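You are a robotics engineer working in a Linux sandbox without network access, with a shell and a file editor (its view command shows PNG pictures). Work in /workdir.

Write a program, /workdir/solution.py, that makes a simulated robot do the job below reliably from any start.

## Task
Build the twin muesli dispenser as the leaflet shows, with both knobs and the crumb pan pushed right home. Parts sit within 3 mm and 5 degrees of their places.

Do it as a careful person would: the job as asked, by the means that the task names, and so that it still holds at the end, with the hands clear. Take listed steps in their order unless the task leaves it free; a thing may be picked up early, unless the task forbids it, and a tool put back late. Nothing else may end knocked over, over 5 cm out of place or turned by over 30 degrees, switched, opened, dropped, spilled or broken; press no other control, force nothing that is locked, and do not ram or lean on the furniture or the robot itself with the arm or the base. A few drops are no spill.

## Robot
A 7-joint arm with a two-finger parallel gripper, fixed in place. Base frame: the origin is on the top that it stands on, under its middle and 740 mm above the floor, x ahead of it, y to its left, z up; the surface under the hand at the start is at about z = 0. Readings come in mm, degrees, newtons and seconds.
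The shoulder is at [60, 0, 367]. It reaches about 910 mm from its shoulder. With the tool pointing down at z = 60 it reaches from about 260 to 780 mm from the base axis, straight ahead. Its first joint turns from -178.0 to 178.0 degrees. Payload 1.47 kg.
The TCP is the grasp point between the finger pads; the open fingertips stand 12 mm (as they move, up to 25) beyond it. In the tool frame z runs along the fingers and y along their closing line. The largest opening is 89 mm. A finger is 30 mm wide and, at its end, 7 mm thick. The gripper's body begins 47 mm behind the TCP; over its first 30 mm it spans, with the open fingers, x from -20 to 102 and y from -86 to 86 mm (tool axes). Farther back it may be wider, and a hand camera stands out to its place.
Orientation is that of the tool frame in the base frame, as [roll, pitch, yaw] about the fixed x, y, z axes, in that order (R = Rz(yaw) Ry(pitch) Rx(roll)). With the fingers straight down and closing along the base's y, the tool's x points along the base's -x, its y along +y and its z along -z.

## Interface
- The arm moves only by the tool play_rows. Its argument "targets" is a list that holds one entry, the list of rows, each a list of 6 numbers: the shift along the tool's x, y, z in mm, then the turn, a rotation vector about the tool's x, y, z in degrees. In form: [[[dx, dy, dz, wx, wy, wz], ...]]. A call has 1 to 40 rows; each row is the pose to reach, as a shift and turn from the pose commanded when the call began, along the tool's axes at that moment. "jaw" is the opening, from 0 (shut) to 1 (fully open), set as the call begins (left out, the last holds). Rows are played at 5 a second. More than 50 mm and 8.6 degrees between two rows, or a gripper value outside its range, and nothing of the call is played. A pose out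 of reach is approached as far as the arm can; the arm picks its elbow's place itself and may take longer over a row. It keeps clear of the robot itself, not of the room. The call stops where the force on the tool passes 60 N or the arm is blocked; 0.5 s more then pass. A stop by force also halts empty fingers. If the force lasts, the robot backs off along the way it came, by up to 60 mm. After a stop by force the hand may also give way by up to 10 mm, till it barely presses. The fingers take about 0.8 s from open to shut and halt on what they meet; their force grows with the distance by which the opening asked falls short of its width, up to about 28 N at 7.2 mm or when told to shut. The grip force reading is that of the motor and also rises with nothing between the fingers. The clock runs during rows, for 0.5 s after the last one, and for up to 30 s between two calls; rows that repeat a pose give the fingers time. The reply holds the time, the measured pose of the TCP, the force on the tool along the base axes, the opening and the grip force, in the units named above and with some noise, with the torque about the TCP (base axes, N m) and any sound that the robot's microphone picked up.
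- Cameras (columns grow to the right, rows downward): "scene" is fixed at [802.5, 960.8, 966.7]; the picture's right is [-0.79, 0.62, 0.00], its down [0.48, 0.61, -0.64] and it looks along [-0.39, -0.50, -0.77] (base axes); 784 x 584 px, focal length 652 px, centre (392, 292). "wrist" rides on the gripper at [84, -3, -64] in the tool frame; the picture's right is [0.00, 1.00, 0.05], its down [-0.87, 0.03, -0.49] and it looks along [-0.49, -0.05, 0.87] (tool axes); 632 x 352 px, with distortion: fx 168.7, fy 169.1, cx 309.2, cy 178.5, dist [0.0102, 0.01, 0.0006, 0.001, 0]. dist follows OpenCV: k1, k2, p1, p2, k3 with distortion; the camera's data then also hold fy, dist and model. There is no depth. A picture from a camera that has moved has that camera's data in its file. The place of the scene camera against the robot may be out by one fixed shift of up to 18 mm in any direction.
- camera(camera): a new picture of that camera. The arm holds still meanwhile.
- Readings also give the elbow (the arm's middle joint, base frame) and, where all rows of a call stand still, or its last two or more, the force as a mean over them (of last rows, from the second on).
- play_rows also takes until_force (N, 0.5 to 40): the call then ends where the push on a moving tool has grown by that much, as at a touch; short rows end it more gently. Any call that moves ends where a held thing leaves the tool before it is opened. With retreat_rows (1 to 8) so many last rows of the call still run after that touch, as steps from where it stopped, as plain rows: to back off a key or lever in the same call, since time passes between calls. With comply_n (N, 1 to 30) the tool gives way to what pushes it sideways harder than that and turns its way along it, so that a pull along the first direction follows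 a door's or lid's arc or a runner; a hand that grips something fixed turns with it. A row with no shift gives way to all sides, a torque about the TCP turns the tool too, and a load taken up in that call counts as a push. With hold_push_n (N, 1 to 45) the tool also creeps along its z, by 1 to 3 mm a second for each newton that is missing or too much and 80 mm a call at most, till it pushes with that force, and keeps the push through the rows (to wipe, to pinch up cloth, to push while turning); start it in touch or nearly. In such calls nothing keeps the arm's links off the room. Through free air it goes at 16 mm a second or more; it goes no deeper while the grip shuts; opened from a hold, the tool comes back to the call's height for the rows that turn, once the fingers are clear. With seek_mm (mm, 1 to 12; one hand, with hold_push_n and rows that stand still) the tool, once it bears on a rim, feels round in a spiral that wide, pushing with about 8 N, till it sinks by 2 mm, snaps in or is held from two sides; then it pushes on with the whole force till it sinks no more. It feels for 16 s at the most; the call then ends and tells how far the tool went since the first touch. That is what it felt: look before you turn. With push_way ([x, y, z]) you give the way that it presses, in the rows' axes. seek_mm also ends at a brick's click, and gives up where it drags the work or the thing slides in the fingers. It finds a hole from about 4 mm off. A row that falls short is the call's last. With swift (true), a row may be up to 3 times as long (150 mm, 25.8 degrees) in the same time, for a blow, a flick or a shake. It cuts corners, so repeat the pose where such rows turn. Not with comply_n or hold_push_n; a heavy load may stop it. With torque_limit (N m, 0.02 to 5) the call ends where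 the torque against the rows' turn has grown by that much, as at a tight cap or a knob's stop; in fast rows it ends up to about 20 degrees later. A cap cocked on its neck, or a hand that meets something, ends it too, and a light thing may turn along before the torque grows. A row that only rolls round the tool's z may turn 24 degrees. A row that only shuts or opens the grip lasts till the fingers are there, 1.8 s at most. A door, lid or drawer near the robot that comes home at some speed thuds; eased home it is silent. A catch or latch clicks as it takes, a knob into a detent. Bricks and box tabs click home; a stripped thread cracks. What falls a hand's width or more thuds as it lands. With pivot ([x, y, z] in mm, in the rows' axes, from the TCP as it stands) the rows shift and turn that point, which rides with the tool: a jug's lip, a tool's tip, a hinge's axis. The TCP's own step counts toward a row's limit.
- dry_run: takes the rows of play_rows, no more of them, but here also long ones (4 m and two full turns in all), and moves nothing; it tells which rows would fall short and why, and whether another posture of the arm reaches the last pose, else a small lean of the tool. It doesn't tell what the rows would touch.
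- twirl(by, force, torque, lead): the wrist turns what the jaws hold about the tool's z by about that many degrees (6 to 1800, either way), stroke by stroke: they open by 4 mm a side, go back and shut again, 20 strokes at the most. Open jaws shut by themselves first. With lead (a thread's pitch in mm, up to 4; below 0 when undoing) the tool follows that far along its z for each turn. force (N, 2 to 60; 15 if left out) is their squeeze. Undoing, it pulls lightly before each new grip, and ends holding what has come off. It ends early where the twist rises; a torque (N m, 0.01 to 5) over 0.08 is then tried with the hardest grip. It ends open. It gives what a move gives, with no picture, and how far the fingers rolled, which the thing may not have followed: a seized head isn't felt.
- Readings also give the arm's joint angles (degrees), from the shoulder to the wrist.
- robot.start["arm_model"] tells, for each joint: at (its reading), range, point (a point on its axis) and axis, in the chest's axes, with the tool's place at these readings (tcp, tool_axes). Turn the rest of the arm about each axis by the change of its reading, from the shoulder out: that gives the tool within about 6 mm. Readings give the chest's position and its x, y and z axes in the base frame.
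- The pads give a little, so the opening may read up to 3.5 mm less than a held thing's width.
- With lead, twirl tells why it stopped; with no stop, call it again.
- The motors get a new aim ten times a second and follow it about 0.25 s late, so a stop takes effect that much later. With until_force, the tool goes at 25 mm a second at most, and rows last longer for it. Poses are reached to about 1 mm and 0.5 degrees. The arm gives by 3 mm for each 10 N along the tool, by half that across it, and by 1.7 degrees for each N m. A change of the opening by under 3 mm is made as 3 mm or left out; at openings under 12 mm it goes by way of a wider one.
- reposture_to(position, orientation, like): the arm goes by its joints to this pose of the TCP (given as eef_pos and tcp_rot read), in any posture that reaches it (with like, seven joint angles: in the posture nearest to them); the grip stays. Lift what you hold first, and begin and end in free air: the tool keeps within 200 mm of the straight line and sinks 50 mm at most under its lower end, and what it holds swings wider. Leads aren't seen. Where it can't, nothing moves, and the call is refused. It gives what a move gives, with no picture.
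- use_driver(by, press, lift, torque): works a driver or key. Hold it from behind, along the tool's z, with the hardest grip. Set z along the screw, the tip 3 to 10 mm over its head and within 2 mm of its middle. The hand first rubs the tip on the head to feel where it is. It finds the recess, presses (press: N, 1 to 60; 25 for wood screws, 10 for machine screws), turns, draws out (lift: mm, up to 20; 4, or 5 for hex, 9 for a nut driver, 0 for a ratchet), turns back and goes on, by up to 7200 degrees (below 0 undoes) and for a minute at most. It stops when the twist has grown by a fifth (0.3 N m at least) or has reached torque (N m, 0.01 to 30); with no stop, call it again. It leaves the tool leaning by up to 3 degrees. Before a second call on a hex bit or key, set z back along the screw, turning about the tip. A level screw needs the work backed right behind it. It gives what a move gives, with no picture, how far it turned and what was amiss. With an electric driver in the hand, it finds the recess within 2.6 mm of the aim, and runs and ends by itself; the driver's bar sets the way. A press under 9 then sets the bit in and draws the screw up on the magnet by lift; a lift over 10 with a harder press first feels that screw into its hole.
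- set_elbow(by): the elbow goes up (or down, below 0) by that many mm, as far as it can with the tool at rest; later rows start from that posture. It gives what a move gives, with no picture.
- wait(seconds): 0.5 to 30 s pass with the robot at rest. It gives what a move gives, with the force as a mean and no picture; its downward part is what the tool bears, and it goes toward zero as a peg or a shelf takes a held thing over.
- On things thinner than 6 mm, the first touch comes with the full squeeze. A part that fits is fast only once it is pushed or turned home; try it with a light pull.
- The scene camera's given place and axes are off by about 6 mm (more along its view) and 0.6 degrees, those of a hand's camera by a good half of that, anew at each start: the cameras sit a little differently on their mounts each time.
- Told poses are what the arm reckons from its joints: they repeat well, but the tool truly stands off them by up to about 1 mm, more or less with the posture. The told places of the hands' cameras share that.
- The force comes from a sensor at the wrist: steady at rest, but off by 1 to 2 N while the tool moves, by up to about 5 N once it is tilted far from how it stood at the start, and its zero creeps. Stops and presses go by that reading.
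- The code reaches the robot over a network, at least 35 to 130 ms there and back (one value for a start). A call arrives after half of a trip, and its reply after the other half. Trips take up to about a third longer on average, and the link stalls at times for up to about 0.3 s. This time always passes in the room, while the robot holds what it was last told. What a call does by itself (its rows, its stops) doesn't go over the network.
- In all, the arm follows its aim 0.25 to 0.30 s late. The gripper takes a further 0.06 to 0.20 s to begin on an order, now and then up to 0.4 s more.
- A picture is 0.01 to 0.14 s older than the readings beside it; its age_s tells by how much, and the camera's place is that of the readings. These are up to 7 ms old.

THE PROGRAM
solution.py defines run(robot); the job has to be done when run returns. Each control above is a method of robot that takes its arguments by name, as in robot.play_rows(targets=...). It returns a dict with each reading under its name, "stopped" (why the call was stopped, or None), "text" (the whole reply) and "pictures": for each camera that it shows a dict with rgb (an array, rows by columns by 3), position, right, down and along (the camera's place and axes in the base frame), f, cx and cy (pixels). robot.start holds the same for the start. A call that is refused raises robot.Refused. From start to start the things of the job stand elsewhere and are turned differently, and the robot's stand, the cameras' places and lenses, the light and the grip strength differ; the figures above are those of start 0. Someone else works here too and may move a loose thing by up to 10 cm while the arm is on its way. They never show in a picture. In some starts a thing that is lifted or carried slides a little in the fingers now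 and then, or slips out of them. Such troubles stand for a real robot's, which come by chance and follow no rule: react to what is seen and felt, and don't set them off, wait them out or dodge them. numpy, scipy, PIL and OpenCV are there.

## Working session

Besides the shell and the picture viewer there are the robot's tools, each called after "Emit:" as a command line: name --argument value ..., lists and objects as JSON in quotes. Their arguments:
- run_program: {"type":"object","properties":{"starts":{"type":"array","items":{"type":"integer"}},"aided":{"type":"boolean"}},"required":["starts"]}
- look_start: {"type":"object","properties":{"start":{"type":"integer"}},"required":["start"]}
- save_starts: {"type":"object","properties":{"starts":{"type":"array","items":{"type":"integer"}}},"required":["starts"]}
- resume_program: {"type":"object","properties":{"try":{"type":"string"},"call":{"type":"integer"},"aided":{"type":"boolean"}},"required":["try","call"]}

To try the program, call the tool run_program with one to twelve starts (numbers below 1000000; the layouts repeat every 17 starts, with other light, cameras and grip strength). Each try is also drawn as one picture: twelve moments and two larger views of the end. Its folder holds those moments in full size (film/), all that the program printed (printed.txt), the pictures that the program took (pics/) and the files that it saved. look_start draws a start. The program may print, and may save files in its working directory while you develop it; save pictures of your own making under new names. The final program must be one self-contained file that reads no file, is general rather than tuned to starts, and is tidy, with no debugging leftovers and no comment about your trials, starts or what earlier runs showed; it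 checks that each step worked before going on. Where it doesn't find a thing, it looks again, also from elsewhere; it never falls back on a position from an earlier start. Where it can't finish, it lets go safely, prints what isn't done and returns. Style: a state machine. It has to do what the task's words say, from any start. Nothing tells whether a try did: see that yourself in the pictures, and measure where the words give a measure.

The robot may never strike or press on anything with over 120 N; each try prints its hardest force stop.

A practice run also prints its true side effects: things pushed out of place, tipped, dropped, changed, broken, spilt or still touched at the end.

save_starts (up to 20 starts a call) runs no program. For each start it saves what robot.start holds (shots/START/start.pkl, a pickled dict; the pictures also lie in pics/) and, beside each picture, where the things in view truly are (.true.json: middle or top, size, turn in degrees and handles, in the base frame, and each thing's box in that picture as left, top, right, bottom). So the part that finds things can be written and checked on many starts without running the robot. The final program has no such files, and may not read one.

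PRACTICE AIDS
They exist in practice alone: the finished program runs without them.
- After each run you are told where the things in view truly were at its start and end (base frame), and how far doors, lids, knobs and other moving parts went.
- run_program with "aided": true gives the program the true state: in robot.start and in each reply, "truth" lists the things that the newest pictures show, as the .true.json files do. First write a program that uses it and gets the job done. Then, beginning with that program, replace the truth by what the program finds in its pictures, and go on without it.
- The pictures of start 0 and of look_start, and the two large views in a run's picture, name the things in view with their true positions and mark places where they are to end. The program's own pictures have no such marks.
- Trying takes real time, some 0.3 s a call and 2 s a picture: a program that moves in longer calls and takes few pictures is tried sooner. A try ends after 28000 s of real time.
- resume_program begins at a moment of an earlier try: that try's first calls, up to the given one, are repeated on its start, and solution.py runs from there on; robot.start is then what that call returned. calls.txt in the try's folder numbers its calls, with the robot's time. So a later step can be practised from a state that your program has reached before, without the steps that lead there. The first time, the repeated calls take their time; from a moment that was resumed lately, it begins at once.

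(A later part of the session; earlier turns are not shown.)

View /workdir/runs/073_start167/film.png

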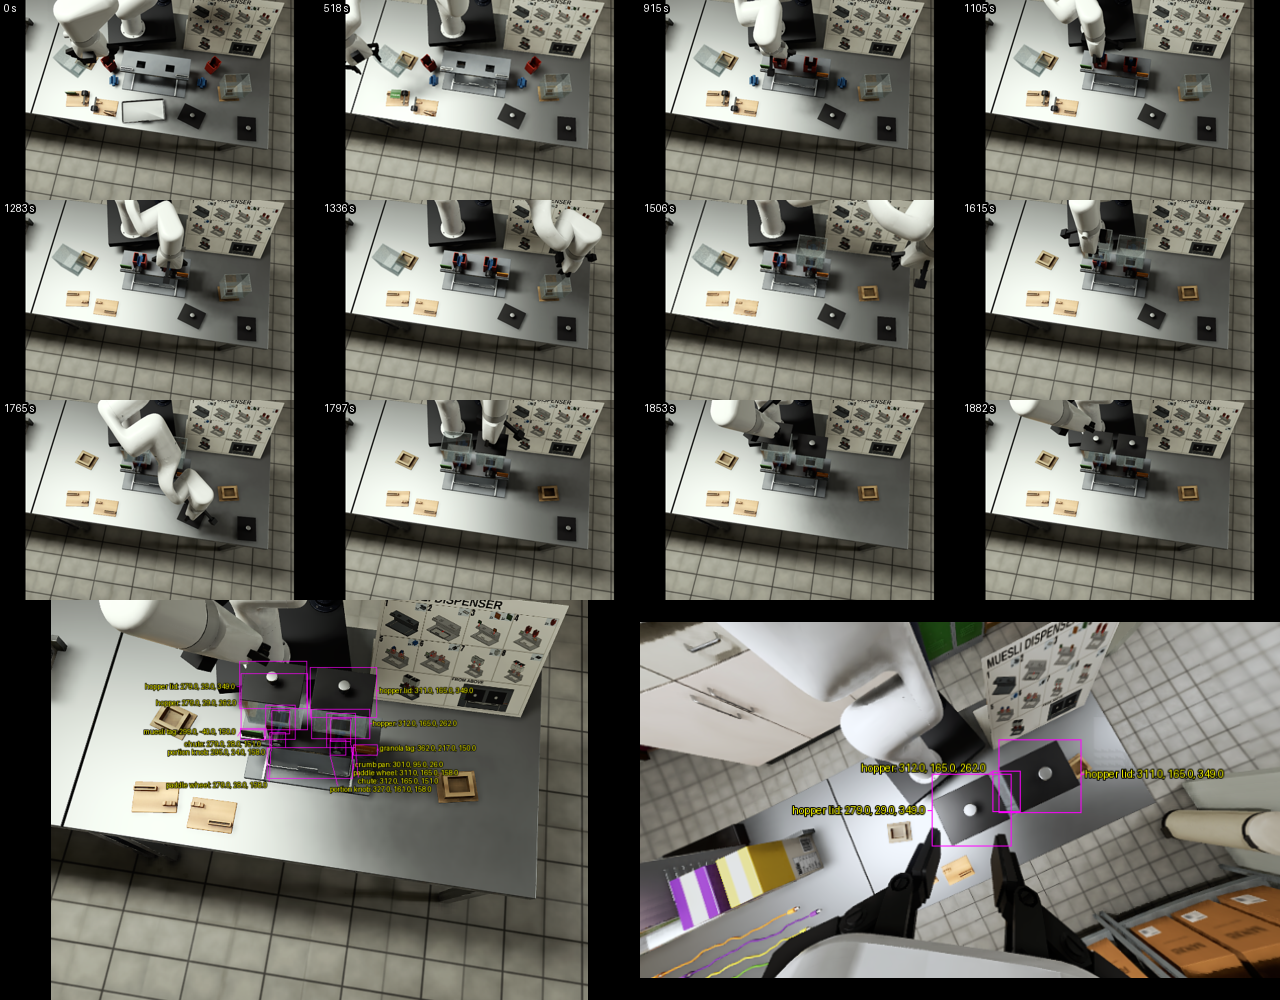

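Emit:
run_program --starts '[168,169,170,171]'

```text
start 168: the program ran to its end; ended at 1402 s after 943 calls; force stops 0; side effects: none; picture: runs/074_start168/film.png
truly, at the start (base frame, mm): crumb pan middle [475.0, -279.0, 12.0], turned 22.0 degrees; muesli tag middle [283.0, -403.0, 22.0], turned -122.0 degrees; chute middle [-79.0, -355.0, 40.0], turned 89.0 degrees; paddle wheel middle [177.0, -301.0, 14.0], turned 56.0 degrees; portion knob middle [238.0, -437.0, 16.0], turned 41.0 degrees; hopper middle [27.0, -311.0, 76.0], turned -178.0 degrees; hopper lid middle [137.0, -485.0, 11.0], turned -45.0 degrees; granola tag middle [666.0, -155.0, 22.0], turned -132.0 degrees; chute middle [496.0, -8.0, 40.0], turned 95.0 degrees; paddle wheel middle [584.0, -92.0, 14.0], turned 39.0 degrees; portion knob middle [612.0, -197.0, 16.0], turned 43.0 degrees; hopper middle [655.0, 5.0, 67.0], turned -20.0 degrees; hopper lid middle [838.0, -34.0, 11.0], turned 84.0 degrees; dispenser stand middle [338.0, -146.0, 61.0], turned 34.0 degrees; hopper holder middle [596.0, 67.0, 6.0], turned 36.0 degrees; leaflet middle [494.0, 302.0, 138.0], turned 34.0 degrees
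truly, at the end (base frame, mm): crumb pan middle [331.0, -140.0, 22.0], turned 33.0 degrees; muesli tag middle [243.0, -231.0, 139.0], turned -147.0 degrees; chute middle [273.0, -171.0, 139.0], turned -147.0 degrees; paddle wheel middle [272.0, -170.0, 146.0], turned -147.0 degrees; portion knob middle [399.0, -118.0, 145.0], turned 33.0 degrees; hopper middle [385.0, -97.0, 244.0], turned 33.0 degrees; hopper lid middle [385.0, -98.0, 326.0], turned -147.0 degrees; granola tag middle [452.0, -94.0, 139.0], turned -147.0 degrees; chute middle [385.0, -98.0, 139.0], turned 33.0 degrees; paddle wheel middle [386.0, -98.0, 146.0], turned -147.0 degrees; portion knob middle [281.0, -183.0, 145.0], turned 33.0 degrees; hopper middle [273.0, -171.0, 244.0], turned 33.0 degrees; hopper lid middle [274.0, -171.0, 326.0], turned -147.0 degrees
CARRY: the stand or the part has shifted
CARRY: the stand or the part has shifted
APPROACH: something has been moved
The dispenser is built.

start 169: the program ran to its end; ended at 1170 s after 851 calls; force stops 0; side effects: none; picture: runs/074_start169/film.png
truly, at the start (base frame, mm): crumb pan middle [558.0, 70.0, 18.0], turned 51.0 degrees; muesli tag middle [485.0, -71.0, 28.0], turned -113.0 degrees; chute middle [323.0, 295.0, 47.0], turned -59.0 degrees; paddle wheel middle [211.0, 26.0, 20.0], turned 53.0 degrees; portion knob middle [443.0, -136.0, 22.0], turned 68.0 degrees; hopper middle [265.0, -254.0, 74.0], turned 132.0 degrees; hopper lid middle [319.0, -153.0, 16.0], turned -40.0 degrees; granola tag middle [733.0, 247.0, 28.0], turned -138.0 degrees; chute middle [812.0, 303.0, 47.0], turned -106.0 degrees; paddle wheel middle [601.0, 351.0, 20.0], turned 40.0 degrees; portion knob middle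 [655.0, 237.0, 22.0], turned 43.0 degrees; hopper middle [668.0, 592.0, 74.0], turned 22.0 degrees; hopper lid middle [754.0, 404.0, 16.0], turned 32.0 degrees; dispenser stand middle [439.0, 190.0, 68.0], turned 52.0 degrees; parts rest middle [472.0, -96.0, 11.0], turned 56.0 degrees; hopper holder middle [174.0, -131.0, 11.0], turned 51.0 degrees
truly, at the end (base frame, mm): crumb pan middle [435.0, 194.0, 28.0], turned 51.0 degrees; muesli tag middle [378.0, 75.0, 148.0], turned -129.0 degrees; chute middle [388.0, 144.0, 148.0], turned -129.0 degrees; paddle wheel middle [471.0, 250.0, 155.0], turned -128.0 degrees; portion knob middle [484.0, 240.0, 155.0], turned 52.0 degrees; hopper middle [473.0, 249.0, 256.0], turned -128.0 degrees; hopper lid middle [387.0, 143.0, 340.0], turned 51.0 degrees; granola tag middle [537.0, 275.0, 148.0], turned -129.0 degrees; chute middle [473.0, 250.0, 148.0], turned 52.0 degrees; paddle wheel middle [386.0, 145.0, 155.0], turned 51.0 degrees; portion knob middle [399.0, 134.0, 155.0], turned 51.0 degrees; hopper middle [388.0, 143.0, 256.0], turned 51.0 degrees; hopper lid middle [473.0, 249.0, 340.0], turned 51.0 degrees
The dispenser is built.

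start 170: the program ran to its end; ended at 1344 s after 909 calls; force stops 0; side effects: none; picture: runs/074_start170/film.png
truly, at the start (base frame, mm): crumb pan middle [487.0, 317.0, 18.0], turned 94.0 degrees; muesli tag middle [508.0, 535.0, 29.0], turned -99.0 degrees; chute middle [187.0, 66.0, 48.0], turned 81.0 degrees; paddle wheel middle [311.0, 96.0, 20.0], turned 88.0 degrees; portion knob middle [404.0, -4.0, 22.0], turned -13.0 degrees; hopper middle [279.0, -138.0, 76.0], turned 178.0 degrees; hopper lid middle [491.0, 124.0, 16.0], turned -84.0 degrees; granola tag middle [454.0, -48.0, 29.0], turned 166.0 degrees; chute middle [151.0, 374.0, 48.0], turned -112.0 degrees; paddle wheel middle [370.0, 565.0, 20.0], turned 113.0 degrees; portion knob middle [471.0, 473.0, 22.0], turned 86.0 degrees; hopper middle [363.0, 784.0, 76.0], turned 178.0 degrees; hopper lid middle [526.0, 645.0, 16.0], turned 0.0 degrees; dispenser stand middle [300.0, 313.0, 70.0], turned 84.0 degrees; parts rest middle [442.0, -15.0, 11.0], turned -13.0 degrees
truly, at the end (base frame, mm): crumb pan middle [293.0, 316.0, 28.0], turned 84.0 degrees; muesli tag middle [309.0, 181.0, 151.0], turned -96.0 degrees; chute middle [295.0, 385.0, 151.0], turned 84.0 degrees; paddle wheel middle [293.0, 384.0, 158.0], turned -96.0 degrees; portion knob middle [310.0, 382.0, 158.0], turned 84.0 degrees; hopper middle [294.0, 384.0, 261.0], turned -97.0 degrees; hopper lid middle [294.0, 384.0, 347.0], turned -97.0 degrees; granola tag middle [336.0, 441.0, 151.0], turned 84.0 degrees; chute middle [279.0, 245.0, 151.0], turned -96.0 degrees; paddle wheel middle [278.0, 245.0, 158.0], turned 84.0 degrees; portion knob middle [295.0, 243.0, 158.0], turned 84.0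 degrees; hopper middle [279.0, 245.0, 261.0], turned -96.0 degrees; hopper lid middle [278.0, 244.0, 347.0], turned 84.0 degrees
GRASP: stopped in row 3: the held thing left the tool; the commanded pose is now the measured one
GRASP: stopped in row 6: the held thing left the tool; the commanded pose is now the measured one
The dispenser is built.

start 171: the program ran to its end; ended at 1166 s after 811 calls; force stops 0; side effects: none; picture: runs/074_start171/film.png
truly, at the start (base frame, mm): crumb pan middle [521.0, 262.0, 10.0], turned 84.0 degrees; muesli tag middle [511.0, 504.0, 21.0], turned 98.0 degrees; chute middle [145.0, 339.0, 39.0], turned 88.0 degrees; paddle wheel middle [396.0, 54.0, 13.0], turned 83.0 degrees; portion knob middle [474.0, 2.0, 14.0], turned 95.0 degrees; hopper middle [225.0, -8.0, 76.0], turned -89.0 degrees; hopper lid middle [385.0, -168.0, 9.0], turned 120.0 degrees; granola tag middle [508.0, 59.0, 21.0], turned 66.0 degrees; chute middle [256.0, 613.0, 39.0], turned 76.0 degrees; paddle wheel middle [418.0, 533.0, 13.0], turned 81.0 degrees; portion knob middle [506.0, 421.0, 14.0], turned 99.0 degrees; hopper middle [371.0, 763.0, 67.0], turned 2.0 degrees; hopper lid middle [542.0, 678.0, 9.0], turned 35.0 degrees; parts rest middle [504.0, 50.0, 4.0], turned 53.0 degrees; hopper holder middle [225.0, -8.0, 4.0], turned 91.0 degrees
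truly, at the end (base frame, mm): crumb pan middle [331.0, 314.0, 20.0], turned 84.0 degrees; muesli tag middle [347.0, 183.0, 140.0], turned 84.0 degrees; chute middle [333.0, 382.0, 140.0], turned 84.0 degrees; paddle wheel middle [331.0, 381.0, 147.0], turned 84.0 degrees; portion knob middle [347.0, 380.0, 147.0], turned 84.0 degrees; hopper middle [333.0, 381.0, 247.0], turned 84.0 degrees; hopper lid middle [333.0, 381.0, 331.0], turned 84.0 degrees; granola tag middle [373.0, 437.0, 140.0], turned 84.0 degrees; chute middle [319.0, 246.0, 140.0], turned 85.0 degrees; paddle wheel middle [318.0, 246.0, 147.0], turned 85.0 degrees; portion knob middle [334.0, 245.0, 147.0], turned 85.0 degrees; hopper middle [319.0, 246.0, 247.0], turned 85.0 degrees; hopper lid middle [319.0, 246.0, 331.0], turned -95.0 degrees
The dispenser is built.
```

```bash
cd /workdir; cmp solution.py solution_v7.py.txt && echo same; python3 judge.py <<'E'
168: S 338 -146 61 33|pan 331 -140 22 33|m 243 -231 139 -147|c 273 -171 139 -147|w 272 -170 146 -147|k 399 -118 145 33|h 385 -97 244 33|l 385 -98 326 -147|g 452 -94 139 -147|c 385 -98 139 33|w 386 -98 146 -147|k 281 -183 145 33|h 273 -171 244 33|l 274 -171 326 -147
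169: S 439 190 68 51.5|pan 435 194 28 51|m 378 75 148 -129|c 388 144 148 -129|w 471 250 155 -128|k 484 240 155 52|h 473 249 256 -128|l 387 143 340 51|g 537 275 148 -129|c 473 250 148 52|w 386 145 155 51|k 399 134 155 51|h 388 143 256 51|l 473 249 340 51
170: S 300 313 70 84|pan 293 316 28 84|m 309 181 151 -96|c 295 385 151 84|w 293 384 158 -96|k 310 382 158 84|h 294 384 261 -97|l 294 384 347 -97|g 336 441 151 84|c 279 245 151 -96|w 278 245 158 84|k 295 243 158 84|h 279 245 261 -96|l 278 244 347 84
171: S 336 313 61 84|pan 331 314 20 84|m 347 183 140 84|c 333 382 140 84|w 331 381 147 84|k 347 380 147 84|h 333 381 247 84|l 333 381 331 84|g 373 437 140 84|c 319 246 140 85|w 318 246 147 85|k 334 245 147 85|h 319 246 247 85|l 319 246 331 -95
E
```

```text
same
168 13 parts, scale 0.978, worst 9.5 mm, worst turn 0: pan[-1.5, -0.7, 1.1] k[1.1, -9.5, -0.1]
169 13 parts, scale 1.004, worst 2.8 mm, worst turn 0: w[-1.4, 1.8, 0.7] w[0.0, 2.7, 0.7]
170 13 parts, scale 1.022, worst 2.7 mm, worst turn 1: w[-1.0, 2.0, 0.1] l[-1.9, 1.9, 0.0]
171 13 parts, scale 0.996, worst 2.0 mm, worst turn 1: w[-0.3, 2.0, 0.3]
```

View /workdir/runs/074_start170/film.png

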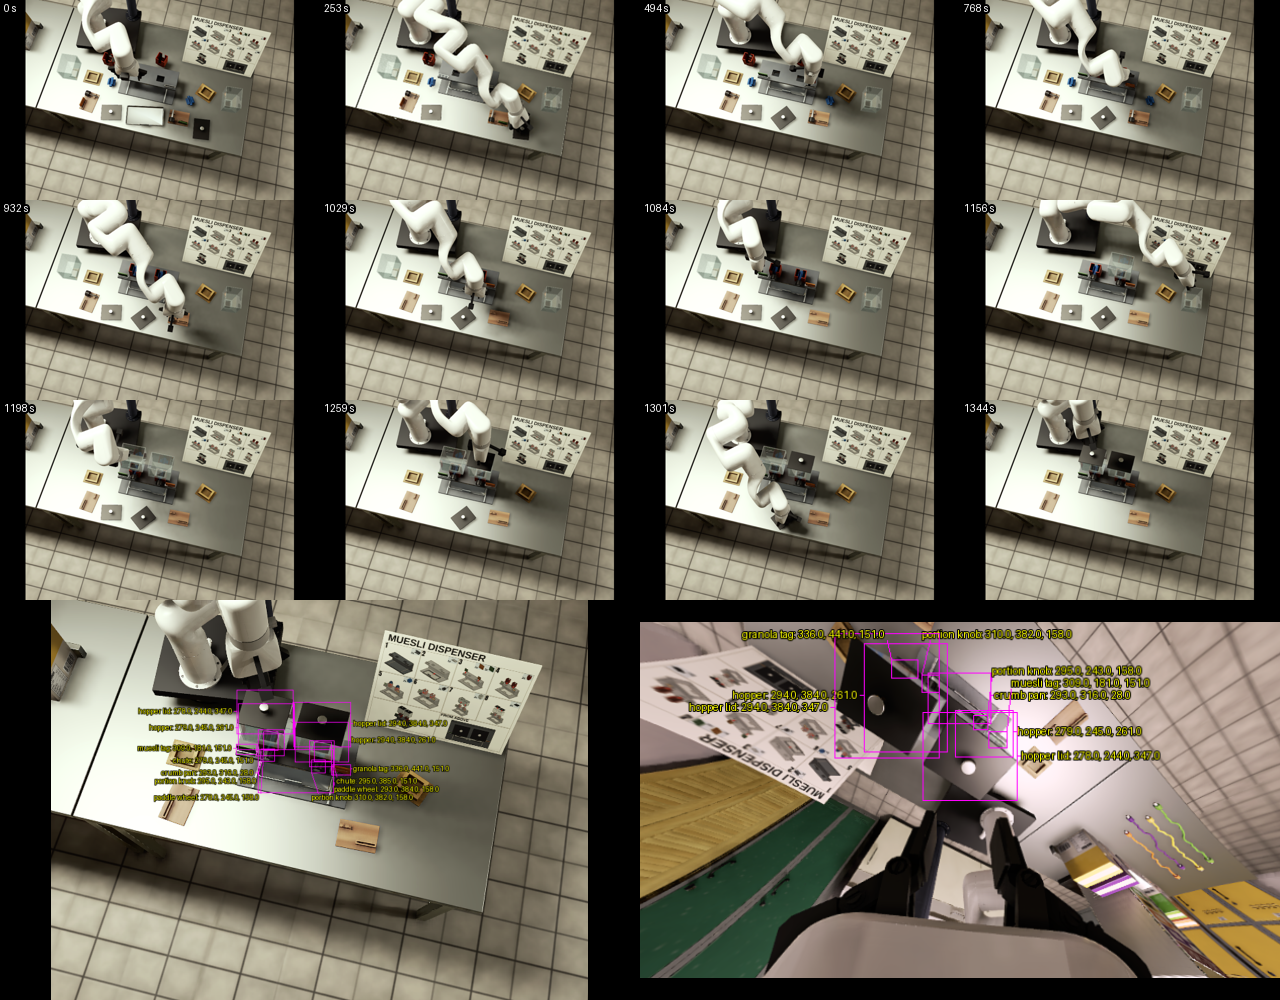

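```bash
cd /workdir; cat pics_at.py zoom.py; grep -n "camera\|reposture" runs/074_start168/calls.txt | sed -n '1,400p' | awk '{printf "%s; ", $0} END {print ""}' | sed 's/ \+/ /g' | cut -c1-200; head -5 runs/074_start168/calls.txt; ls runs/074_start168/pics | wc -l; ls runs/074_start168/pics | tail -4; cat runs/074_start168/pics/$(ls runs/074_start168/pics | grep json | tail -1)
```

```text
import sys,glob,os
run=glob.glob(f'runs/*{sys.argv[1]}')[0]; a,b=map(float,sys.argv[2:4])
P=sorted(glob.glob(f"{run}/pics/*.png"),key=lambda f:int(os.path.basename(f).split('_')[0]))[2:]; k=0; o=[]; last=None; c=0
for l in open(f'{run}/calls.txt'):
    f=l.split()
    if not f[0].isdigit(): continue
    if f[3]=='camera': k+=1
    if a<=float(f[1])<=b:
        if f[3]=='camera': o.append(f"[{f[0]} {float(f[1]):.0f}s {os.path.basename(P[k-1])[:-4]}]")
        else: o.append(f[3][0])
print(' '.join(o))
# zoom.py RUN x y z radius pics...
from tr import *
run=glob.glob(f'runs/*{sys.argv[1]}')[0]; c=np.array(sys.argv[2:5],float); r=float(sys.argv[5]); ims=[]
for n in sys.argv[6:]:
    f=glob.glob(f'{run}/pics/{int(n):03d}_*.png')[0]; cam=f.split('_')[-1][:-4]
    v=View(loadpic(f),cam,{'wrist':np.eye(4),'scene':np.eye(4)},[])
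    im=patch(v,Thing('x',shift(*c),body=Body([box(-r,r,-r,r,-r,r)*0.6])),300,1)
    ims.append((255*(im/255)**0.6).astype(np.uint8))
mont(ims,5,'v/a.png',labels=sys.argv[6:])
2:2 1.0 s camera; 3:3 2.6 s reposture_to; 4:4 4.1 s reposture_to; 5:5 5.6 s reposture_to; 6:6 7.1 s reposture_to; 7:7 7.1 s camera; 8:8 9.2 s reposture_to; 9:9 9.3 s camera; 10:10 18.2 s reposture_to;
1 1.0 s play_rows
2 1.0 s camera
3 2.6 s reposture_to
4 4.1 s reposture_to
5 5.6 s reposture_to
448
969_wrist.json
969_wrist.png
970_scene.json
970_scene.png
{"position": [833.6, -253.1, 1173.4], "right": [0.1998, 0.9798, 0.0], "down": [0.9256, -0.1888, -0.3279], "along": [-0.3213, 0.0655, -0.9447], "f": 594.0, "cx": 392.0, "cy": 292.0, "age_s": 0.081}
```

```bash
cd /workdir; cat src/37_world.py; cat src/40_arm.py
```

```text
class World:
    """What is known about the table and everything on it."""

    # In the order in which they are sought: the plainest first.
    STOCK = {"chute": 2, "wheel": 2, "lid": 2, "leaflet": 1, "pan": 1, "rest": 2, "holder": 2,
             "hopper": 2, "knob": 2, "muesli tag": 1, "granola tag": 1}
    SMALL = "tag", "knob"
    ALIKE = {"rest", "holder"}  # easily taken for each other, so they are sought together
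    SURE, LIKELY, FAINT = 0.5, 0.36, 0.27  # levels of `match`
    REACH = 1000  # mm from the robot's base, beyond which nothing is sought

    def __init__(self, mounts):
        self.mounts, self.stand, self.things = mounts, None, []
        self.seated = {}  # the fitted parts, by the labels of their steps
        self.dropped = set()  # the kinds of which a part has fallen, so that it may lie any way
        self.past = []  # the first pictures of the table, less the things that were on it
        self.footprints = []  # points that are known to be on the table
        self.scene_known = False  # whether the scene camera's mount has been fitted

    @property
    def table(self):
        return self.stand.pose[2, 3] if self.stand else 0.0

    @property
    def built(self):
        return [self.stand, *self.seated.values()]

    def named(self, *names):
        return [thing for thing in self.things if thing.name in names]

    def others(self, thing):
        return [other for other in self.things if other is not thing]

    def loose(self, name):
        return [thing for thing in self.named(name) if thing not in self.seated.values()]

    def seat(self, step):
        """Where a step's part belongs, going by the part that takes it."""
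        for host in STEPS:
            if host.label == step.into and host.label in self.seated:
                return self.seated[host.label].frame(inverse(host.seat) @ step.seat)
        return self.stand.frame(step.seat)

    def goals(self, step):
        """The poses in which the hand may leave a step's part."""
        return [self.seat(step) @ shift(y=-step.short) @ twin for twin in SHAPES[step.part].twins]

    def legs(self, step):
        """The legs of a step in the base frame; without a step, those for setting a part aside."""
        return np.array(step.legs if step else [(0, 0, 25)]) @ self.stand.pose[:3, :3].T * self.stand.size

    def table_spots(self, outline):
        """Places where a thing with this outline would be well on the table."""
        spots = grid(self.stand.pose, 600, 300, 20)
        sides = ConvexHull(np.vstack(self.footprints)[:, :2]).equations
        reach = 0.8 * (outline @ sides[:, :2].T).max(0)
        return spots[(spots[:, :2] @ sides[:, :2].T + sides[:, 2] + reach).max(1) < 0]

    def missing(self):
        return [name for name, count in self.STOCK.items() if len(self.named(name)) < count]

    def lose(self, part):
        self.things.remove(part)
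        self.dropped.add(part.name)

    def fallen(self, thing):
        """Whether a thing may have dropped or toppled, and so lie on or against others."""
        return thing.name in self.dropped or (thing.name == "hopper" and thing.pose[2, 2] < 0.5)

    def find_stand(self, views, near):
        turns, spots = [turn(z=angle) for angle in range(0, 360, 3)], grid(shift(*near), 250, 250, 7)
        stands = [guess for size in (0.94, 0.98, 1.02, 1.06)
                  for guess in guesses(Thing("stand", SAME, size), turns, spots, views, [], 2)]
        for stand in stands:
            refit(stand, views, [], (8, 8, 6, 0, 0, 3, 0.03), (5, 4, 3, 2, 1.5))
        stands = [stand for stand in stands if match(stand, views, []) > self.LIKELY]
        if stands:
            self.stand = max(stands, key=lambda stand: match(stand, views, []))
            self.things = [self.stand]
        return bool(stands)

    def calibrate_wrist(self, views):
        """Fits the stand and the wrist camera's mount to views taken with the hand wide open."""
        fingers, pairs, scores = Shape(finger_solids(round(WIDEST)), 4), [], 0
        offsets = np.vstack([grid(shift(z=z), 8, 8, 1) for z in range(-16, 17)])
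        for view in views:
            hand = Thing("fingers", view.robot_parts[0].pose, body=fingers.body)
            hand.shape = fingers
            pairs.append((hand, view))
            scores += rough_match(hand, hand.pose[None], -offsets @ view.told[:3, :3].T, view)
        mount = self.mounts["wrist"] @ shift(*offsets[scores.argmax()])
        stand, pose, size = self.stand, self.stand.pose, self.stand.size

        def apply(values):
            self.mounts["wrist"] = mount @ nudge(values)
            stand.pose, stand.size = pose @ nudge(values[6:]), size + values[12]

        apply(np.zeros(13))
        refit(stand, views, [], (8, 8, 8, 0, 0, 2, 0.03), (6, 5, 4, 3))
        pose, size = stand.pose, stand.size
        fit_edges(pairs + [(stand, view) for view in views], self.things, apply,
                  (2, 2, 3, 0.4, 0.4, 0.4, 5, 5, 5, 0, 0, 2, 0.03), (3, 3, 2.5, 2, 2, 1.5, 1.2))

    def calibrate_scene(self, views):
        """Fits the scene camera's mount to the things that the wrist camera has placed."""
        def score(mount):
            self.mounts["scene"] = mount
            return sum(rough_match(thing, thing.pose[None], np.zeros((1, 3)), views[-1]).sum()
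                       for thing in self.things)

        start = max((shift(*spot) for spot in grid(SAME, 42, 42, 6)), key=score)

        def apply(values):
            self.mounts["scene"] = start @ nudge(values)

        fit_edges(list(itertools.product(self.things, views)), self.things, apply,
                  (15, 15, 20, 0.8, 0.8, 0.8), (6, 5, 4, 3, 2, 2, 1.5))
        self.scene_known = True

    def areas(self, name, spots):
        """These spots of the table, and the higher ones among them at which such a thing may lie."""
        tops, spots = [], spots[(PEDESTAL.body.distance(spots + (0, 0, 85)) > -10) & (length(spots) < self.REACH)]
        for host in self.things if name in self.dropped else self.named("rest") * name.endswith(self.SMALL):
            for middle, half_x, half_y in host.shape.ledges:
                under = (np.abs(host.local(spots) - middle)[:, :2] < (half_x, half_y)).all(1)
                if under.any():
                    tops.append(grid(host.frame(shift(*middle)), half_x + 6, half_y + 7, 3))
                    spots = spots[~under | (middle[2] > 20)]
        if name in self.dropped:
            gaps = np.min([thing.body.distance(thing.local(spots)) for thing in self.things], 0)
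            tops.append(spots[gaps < SHAPES[name].body.radius] + (0, 0, 9))
        return [area for area in (spots, *tops) if len(area)]

    def sightings(self, model, rest, spots, views, others, count):
        """Things like the model, lying in one way, where the views suggest them."""
        turns = resting_turns(model, rest, 440 / (model.body.radius + 10))
        tries = [guess for area in self.areas(model.name, spots)
                 for guess in guesses(model, turns, area, views, others, count)]
        if len(model.shape.twins) == 1:
            tries += [model.at(guess.pose @ HALF_TURN) for guess in tries[:4]]
        if model.name == "hopper" and rest is model.shape.rests[0]:
            tries += [model.at(holder.frame(shift(z=9))) for holder in self.named("holder")
                      if holder.pose[2, 2] > 0 and length(spots - holder.middle).min() < 20]
        shown = [(guess, best_views(guess, views, others, 6)) for guess in tries]
        found = [self.settled(guess, best, others) for guess, best in shown if len(best) > min(2, len(views) / 4)]
        return [way for thing in found for way in (self.supported(thing, others) if self.fallen(thing) else [thing])]

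    def supported(self, thing, others):
        """What may be true of a level sighting: itself, the same leaning on something, or nothing."""
        bed = self.bedded(thing, others)
        if bed.askew:
            return [self.settled(guess, thing.views, others) for guess in (bed.at(thing.pose), bed)]
        return [thing, *self.propped(thing, others)] if thing.foot < bed.foot + 2.5 else []

    def propped(self, thing, others):
        """Sightings of a lying hopper with its mouth raised, if there is something beside the mouth to bear it."""
        if thing.name != "hopper" or abs(thing.pose[2, 2]) > 0.5:
            return []
        mouth = thing.world(thing.shape.skin[thing.shape.skin[:, 2] > 140])
        if all(other.body.distance(other.local(mouth)).min() > 12 for other in others):
            return []
        edge, axis = shift(*thing.world((0, 0, 48.5))[:2], thing.foot), np.cross(thing.pose[:3, 2], (0, 0, 1))
        poses = [edge @ turn(*axis * angle) @ inverse(edge) @ thing.pose for angle in (6, 13, 20)]
        return [self.settled(Thing(thing.name, pose, thing.size, askew=True), thing.views, others) for pose in poses]

    def bedded(self, thing, others):
        """The thing as it would come to lie on the table and on whatever else is under it."""
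        points, middle = thing.world(thinned(thing.shape.skin, 400)), thing.world(thing.shape.core.mean(0))
        levels = np.arange(max(self.table, thing.foot - 30), thing.foot + 32)
        columns, ground = points[:, None] * (1, 1, 0) + np.outer(levels - 1.7, (0, 0, 1)), levels[0]
        for other in others:
            if length(other.middle - middle) < other.body.radius + thing.body.radius + 30:
                inside = other.body.distance(other.local(columns)) < -1.2
                ground = np.maximum(ground, np.where(inside, levels, levels[0]).max(1))
        arms = np.column_stack([np.ones(len(points)), (points - middle)[:, :2]])
        rise, x, y = linprog((1, 0, 0), -arms, points[:, 2] - ground, bounds=[(None, None), *[(-0.7, 0.7)] * 2]).x
        bed = thing.at(shift(*middle + (0, 0, rise)) @ turn(*np.degrees([y, -x])) @ shift(*-middle) @ thing.pose)
        bed.askew = np.hypot(x, y) > 0.03
        return bed

    def settled(self, thing, views, others):
        """The thing, fitted to the views and scored by them."""
        refit(thing, views, others, (5, 5, 4, 6, 6, 5) if thing.askew else (5, 5, 0.5, 0, 0, 5), (3.5, 2.5, 2, 1.5))
        thing.views, thing.score = views, match(thing, views, others)
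        if thing.name == "pan":  # only the handle tells its front from its back
            thing.score += 0.3 * (handle_match(thing, views, others) - 0.3)
        strayed = thing.name.endswith(self.SMALL) and thing.foot < self.table + 3
        if thing.askew or (strayed and thing.name not in self.dropped):
            thing.score *= 0.87  # so many poses offer many chance likenesses
        if thing.name in self.dropped:  # what showed at that place before the fall is something else
            thing.score -= max(0, match(thing, best_views(thing, self.past, others, 4), others) - self.FAINT)
            if thing.name.endswith("tag"):
                thing.score *= 0.6 + 0.4 * ramp(lettering(thing, views, others), -0.12, 0.08)
        return thing

    def quarter_turns(self, tag, others):
        """Sightings like this one, but with each other edge of the tag as its foot."""
        middle = shift(*tag.body.middle)
        return [self.settled(tag.at(tag.frame(middle @ turn(y=angle) @ inverse(middle))), tag.views, others)
                for angle in (90, 180, 270)]

    def distinct(self, found, others):
        """Those of the sightings that can all be true, the best first."""
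        chosen = []
        for thing in sorted(found, key=lambda thing: -thing.score):
            if not any(self.clash(thing, other) for other in [*others, *chosen]):
                chosen.append(thing)
        return chosen

    def sift(self, found, others, count):
        """The best of the sightings, after trying each a little to every side."""
        best = self.distinct(found, others)[:count + 2]
        nearby = [self.settled(thing.at(shift(*turn(z=angle)[:3, 0] * 4) @ thing.pose), thing.views, others)
                  for thing in best for angle in range(0, 360, 72)]
        return self.distinct(best + nearby, others)[:count]

    def find(self, name, views, spots, others, count):
        """Up to so many things of one kind that the views show at these spots."""
        model, found = Thing(name, SAME, self.stand.size), []
        views = [view.without(others) for view in views]
        for rest in model.shape.rests:
            found = self.sift(found + self.sightings(model, rest, spots, views, others, 4 + 3 * count), others, count)
            if sum(thing.score > self.SURE for thing in found) == count and name not in self.dropped:
                break
        if found and name in self.dropped and name.endswith("tag"):
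            found = self.sift(found + self.quarter_turns(found[0], others), others, count)
        for thing in found:
            thing.views = [view.source for view in thing.views]
        return [thing for thing in found if thing.score > self.FAINT]

    def find_missing(self, views):
        """Adds the missing things that the views show, and returns them."""
        known, spots = len(self.things), grid(self.stand.pose @ shift(y=30), 650, 320, 5)
        for name in self.missing():
            usable = [view for view in views if view.camera == "wrist" or self.scene_known]
            if name == "leaflet":
                self.calibrate_scene([view for view in views if view.camera == "scene"])
                self.find_leaflet(views)
            else:
                found = []
                for kind in self.missing():
                    if kind == name or {kind, name} == self.ALIKE:
                        found += self.find(kind, usable, spots, self.things, self.STOCK[kind] - len(self.named(kind)))
                self.things += self.distinct(found, [])
        return self.things[known:]

    def find_seated(self, part, step, views):
        """Adds a missing part if the views show it at or near its seat.  Tells whether they do."""
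        views = [view.without(self.things) for view in views]
        self.follow_seated(part, step, views)
        if match(part, views, self.things) > self.LIKELY:
            self.things.append(part)
        return part in self.things

    def confirm(self, thing, views):
        """Keeps a doubtful thing only if closer views show it, and as they show it."""
        self.things.remove(thing)
        found = self.find(thing.name, views + thing.views, self.near(thing, 24, 3), self.things, 1)
        self.things += [thing for thing in found if thing.score > self.LIKELY]

    def near(self, thing, reach, step):
        """Spots of the table around a thing."""
        return grid(shift(*thing.middle[:2], self.table), reach, reach, step)

    def clash(self, thing, other):
        """Whether two things cannot both be where they seem to be."""
        if (thing.shape.hue == "wood") != (other.shape.hue == "wood"):
            return False
        if self.fallen(thing) and thing.name != other.name:
            return other.body.distance(other.local(thing.world(thing.shape.core))).min() < -3.5
        return (length(thing.middle - other.middle) < 20
                or max(overlap(thing, other), overlap(other, thing)) > 5)

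    def find_leaflet(self, views):
        turns = [turn(z=heading(self.stand.pose) + angle) for angle in np.arange(-6, 7, 1.5)]
        spots = grid(self.stand.pose @ shift(y=250), 600, 200, 7)
        boards = [guess for size in (0.92, 0.95, 0.98, 1.01, 1.04, 1.07)
                  for guess in guesses(Thing("leaflet", SAME, size), turns, spots, views, [], 1)]
        for board in boards:
            refit(board, views, self.things, (8, 8, 0, 0, 0, 2, 0.03), (5, 4, 3, 2, 1.5))
            board.score = match(board, views, self.things)
        boards.sort(key=lambda board: -board.score)
        self.things += [board for board in boards[:1] if board.score > self.LIKELY]

    def follow(self, thing, views):
        """Finds a loose thing anew at about its place.  Tells how well it shows."""
        others = self.others(thing)
        thing.views = views + best_views(thing, thing.views, others, 3)
        refit(thing, thing.views, others, (3, 3, *[2 * thing.askew] * 3, 3), (4, 3, 2, 1.5))
        thing.score = match(thing, views, others, by_colour=False)
        return thing.score

    def relocate(self, thing, views):
        """Moves a thing to a place nearby if the views show it much better there."""
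        here = match(thing, views, self.others(thing), by_colour=False)
        for moved in self.find(thing.name, views, self.near(thing, 112, 4), self.others(thing), 1):
            if moved.score > max(here + 0.1, self.LIKELY) and (here < self.LIKELY or self.clash(moved, thing)):
                thing.pose, thing.views, thing.score = nearest_twin(moved, thing.pose), moved.views, moved.score

    def follow_others(self, part, views):
        """Finds the other loose things that have been moved.  Tells whether there are any."""
        moved = False
        for thing in self.things:
            if thing is not part and thing not in self.built and thing.name != "leaflet":
                points, others, pose = thing.world(thing.shape.core), self.others(thing), thing.pose
                showing = [view for view in views
                           if view.sees(points, others).mean() * view.detail(thing.middle) > 0.35]
                thing.score = max((match(thing, [view], others, by_colour=False) for view in showing), default=1)
                if thing.score < self.FAINT:
                    self.relocate(thing, views)
                    moved |= thing.pose is not pose
        return moved

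    def follow_held(self, part, taken, gap, views):
        """Finds out how far the part has slid or swung from the pose `taken`.  Tells how well it shows."""
        def pinched(guess):
            skin = carry(inverse(tool), guess.world(part.shape.skin))
            return (np.abs(np.abs(skin - (0, 0, fingertip(gap) - 20)) - (0, gap / 2, 0)) < (15, 5, 20)).all(1).any()

        def fitted(pose, play):
            guess = part.at(pose)
            refit(guess, views, others, (play, 0.05, 2 + play, 0.1, 1.5 + play, spin), (4, 3, 2, 1.5), pads)
            change = min(8, *(sum(mismatch(guess, known)) for known in (part.pose, taken)))
            rise = np.clip((guess.middle - part.at(taken).middle)[2] - 1, 0, 4) * (mismatch(guess, taken)[1] < 15)
            doubt = 0.008 * change + 0.02 * rise + 0.01 * play
            guess.score = pinched(guess) * match(guess, views, others, by_colour=False) - doubt
            guess.raw = guess.score + doubt, play  # DEV
            return guess

        def moved(side, slide, swing):
            return pads @ shift(side, 0, slide) @ turn(y=swing) @ inverse(pads) @ taken

        tool, others, spin = views[0].robot_parts[0].pose, self.others(part), 3 if part.name == "lid" else 0.1
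        pads = tool @ shift(z=15) @ turn(y=np.degrees(np.arctan2(-tool[2, 0], -tool[2, 2])))
        found, good = [fitted(part.pose, 0.1)], self.LIKELY if part.shape.clear else self.SURE
        for enough, play, moves in ((1, 0.1, ([0], range(0, 31, 5), (0, -7, 7))),
                                    (good, 3, ((-9, -4, 4, 9), (0, 6, 12), (-6, 6)))):
            if all(guess.score < enough for guess in found):
                found += [fitted(moved(*move), play) for move in itertools.product(*moves)]
        if all(guess.score < (self.FAINT if part.shape.hue == "dark" else self.LIKELY) for guess in found):
            views, widest = [view.without(others) for view in views], 120 if part.name == "hopper" else 18
            turns = np.array([moved(0, 0, swing) for swing in range(-widest, widest + 1, 3)])
            spots = grid(shift(z=20) @ turn(x=90), 60, 60, 3) @ pads[:3, :3].T
            scores = sum(rough_match(part, turns, spots, view) for view in views)
            likeliest = filter(pinched, itertools.islice(peaks(part, turns, spots, scores, 10, 10), 300))
            found += [fitted(guess.pose, 4) for guess in itertools.islice(likeliest, 30)]
        self.found = found  # DEV
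        best = max(found, key=lambda guess: guess.score)
        self.seen = best.pose  # DEV
        if best.score > max(0.22, match(part, views, others, by_colour=False)) and max(mismatch(best, part.pose)) > 1.3:
            part.pose = nearest_twin(best, part.pose)
        return best.score

    def follow_stand(self, views):
        """Finds the stand anew, with all that is fitted to it: it slides easily.

        A held part may block the wrist camera, so only the scene camera can tell that it is elsewhere.
        """
        def fitted(guess):
            for _ in range(4):  # one fit follows it by a few millimetres only
                before = guess.pose
                riders = [thing.at(before @ inverse(self.stand.pose) @ thing.pose) for thing in self.built[1:]]
                refit(guess, views, loose + riders, (3, 3, 0, 0, 0, 1.5), (7, 5, 3, 2, 1.5))
                if max(apart(guess.pose, before)) < 1.2:
                    break
            guess.score = max(match(guess, shown, loose + riders) for shown in (views, scenes))
            return guess

        loose = [thing for thing in self.things if thing not in self.built]
        scenes = [view for view in views if view.camera == "scene"]
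        stand = fitted(self.stand.at(self.stand.pose))
        if scenes and stand.score < self.SURE:
            turns = [turn(z=heading(stand.pose) + angle) for angle in range(-40, 41, 2)]
            for guess in map(fitted, guesses(stand, turns, self.near(stand, 112, 4), scenes, [], 4)):
                if guess.score > max(stand.score, self.LIKELY) + 0.1:
                    stand = guess
        if stand.score > (self.LIKELY if scenes else self.SURE):
            slide = stand.pose @ inverse(self.stand.pose)
            for thing in self.built:
                thing.pose = slide @ thing.pose
        return stand.score

    def sway(self, tag, step, view):
        """By how many degrees a tag leans in its slot, going by a picture of it edge-on."""
        def score(angle):
            poses = [self.seat(step) @ shift(y=side) @ turn(x=angle) for side in np.arange(-2, 2.1, 0.4)]
            return max(match(tag.at(pose), [view], self.others(tag), by_colour=False) for pose in poses)

        angles = np.arange(-8, 9)
        return np.average(angles, weights=np.exp(60 * np.array([score(angle) for angle in angles])))

    def follow_seated(self, part, step, views):
        """Finds how a part sits at or near its seat.  Tells how well it shows."""
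        seat, way, others, found = self.seat(step), unit(self.legs(step)[-1]), self.others(part), []
        pivot = shift(*part.at(seat).middle - seat[:3, 3]) @ seat
        poses = [shift(*way * out) @ pivot @ turn(y=tilt) @ inverse(pivot) @ seat
                 for out, tilt in ((0, 0), (5, 0), (11, 0), (20, 0), (6, -15), (6, 15))]
        for guess in map(part.at, [part.pose, *poses]):
            refit(guess, views, others, (2, 2, 2, 2, 2, 2), (4, 3, 2, 1.5))
            doubt = 0.004 * min(sum(misfit(guess, pose)) for pose in (seat, part.pose))
            found.append((match(guess, views, others, by_colour=False) - doubt, guess))
        score, best = max(found, key=lambda entry: entry[0])
        part.pose, part.views = best.pose, views
        return score
# --------------------------------------------------------------------------
# Moving the arm
# --------------------------------------------------------------------------

class Stuck(Exception):
    """A move that cannot be made, or was cut short."""


def pose_of(reply):
    pose = shift(*reply["eef_pos"])
    pose[:3, :3] = Rotation.from_euler("xyz", reply["tcp_rot"], degrees=True).as_matrix()
    return pose


class Arm:
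    """The robot's controls.  `pose` is where the tool is, `aim` where it was told to be."""

    def __init__(self, robot):
        self.robot = robot
        self.take(robot.start, pose_of(robot.start))
        self.chain = Chain(robot.start)
        lens = carry(inverse(self.pose), robot.start["pictures"]["wrist"]["position"])
        self.lens = tuple(lens.round())
        self.mounts = {"wrist": np.eye(4), "scene": np.eye(4)}

    def take(self, reply, aim):
        """Keeps a call's readings, and raises Stuck if it did not get to its aim."""
        self.pose, self.joints = pose_of(reply), np.array(reply["joint angles"], float)
        self.gap, self.force = reply["finger_gap"], np.array(reply["force"], float)
        self.aim = aim
        if reply["stopped"] or max(apart(aim, self.pose)) > 8:
            if reply["stopped"] or length(self.force) < 12:  # or else the arm only gives
                self.aim = self.pose
            raise Stuck(reply["stopped"] or "the arm fell short")

    def rows(self, poses):
        steps = [inverse(self.aim) @ pose for pose in poses]
        return [[step[:3, 3].tolist() + turn_vector(step).tolist() for step in steps]]

    def trace(self, poses, **options):
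        """Goes through the poses, one a row."""
        poses = poses + poses[-1:]
        for first in range(0, len(poses), 40):
            batch = poses[first:first + 40]
            self.take(self.robot.play_rows(targets=self.rows(batch), **options), batch[-1])

    def move(self, target, step=30.0, **options):
        """Goes straight to the target, `step` mm a row."""
        self.trace(between(self.aim, target, step), **options)

    def move_by(self, offset, step=30.0, **options):
        self.move(shift(*offset) @ self.aim, step, **options)

    def inch(self, offset, arrived):
        """Repeats a tiny step, a limited number of times, until `arrived()` holds.  Tells whether it does."""
        for _ in range(16):
            if not arrived():
                self.move_by(offset)
        return arrived()

    def settle(self, target):
        """Goes the last bit to the target, making up for the play in the joints."""
        for _ in range(3):
            if max(apart(target, self.pose)) > 0.35:
                self.move(target @ inverse(self.pose) @ self.aim, 6)

    def swing(self, joints, pose=None):
        """Goes by the joints to a posture, in legs that are short enough to be foreseen."""
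        pose = self.chain.place(joints)[0] if pose is None else pose
        stops, last = [(joints, pose)], self.joints
        while stops:
            joints, pose = stops[-1]
            stride = np.abs((joints - last) / (55, 55, 55, 55, 60, 60, 130)).max()
            if stride < 1:
                angles = Rotation.from_matrix(pose[:3, :3]).as_euler("xyz", degrees=True)
                try:
                    self.take(self.robot.reposture_to(position=pose[:3, 3].tolist(),
                                                      orientation=angles.tolist(), like=joints.tolist()), pose)
                    last = stops.pop()[0]
                    continue
                except self.robot.Refused:
                    if stride < 0.15:
                        self.move(pose)
                        last = stops.pop()[0]
                        continue
            halfway = (joints + last) / 2
            stops.append((halfway, self.chain.place(halfway)[0]))

    def seek(self, way, width):
        """Presses lightly along `way` and feels round, `width` mm wide, until the held part sinks in."""
        reply = self.robot.play_rows(targets=self.rows([self.aim] * 3), hold_push_n=5, seek_mm=width,
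                                     push_way=(way @ self.aim[:3, :3]).tolist())
        self.take({**reply, "stopped": None}, pose_of(reply))

    def open_to(self, gap):
        """Sets the opening and waits for the fingers."""
        self.trace([self.aim] * 5, jaw=float(np.clip(gap / WIDEST, 0, 1)))

    def look(self, camera):
        """A new picture, with the parts of the robot that may be in its way."""
        parts = [Thing("hand", self.pose, body=hand_body(round(self.gap))), PEDESTAL]
        limbs = [rod(self.chain.shoulder * (1, 1, 0.4), self.chain.shoulder, 65)]
        if camera == "scene":
            parts[0].body = hand_body(round(self.gap), self.lens)
            limbs += [rod(*limb) for limb in self.chain.limbs(self.joints)]
        parts.append(Thing("arm", SAME, body=Body(limbs)))
        return View(self.robot.camera(camera=camera)["pictures"][camera], camera, self.mounts, parts)
```

Emit:
save_starts --starts '[168]'

```text
start 168: the simulator could not run this start; take another
```

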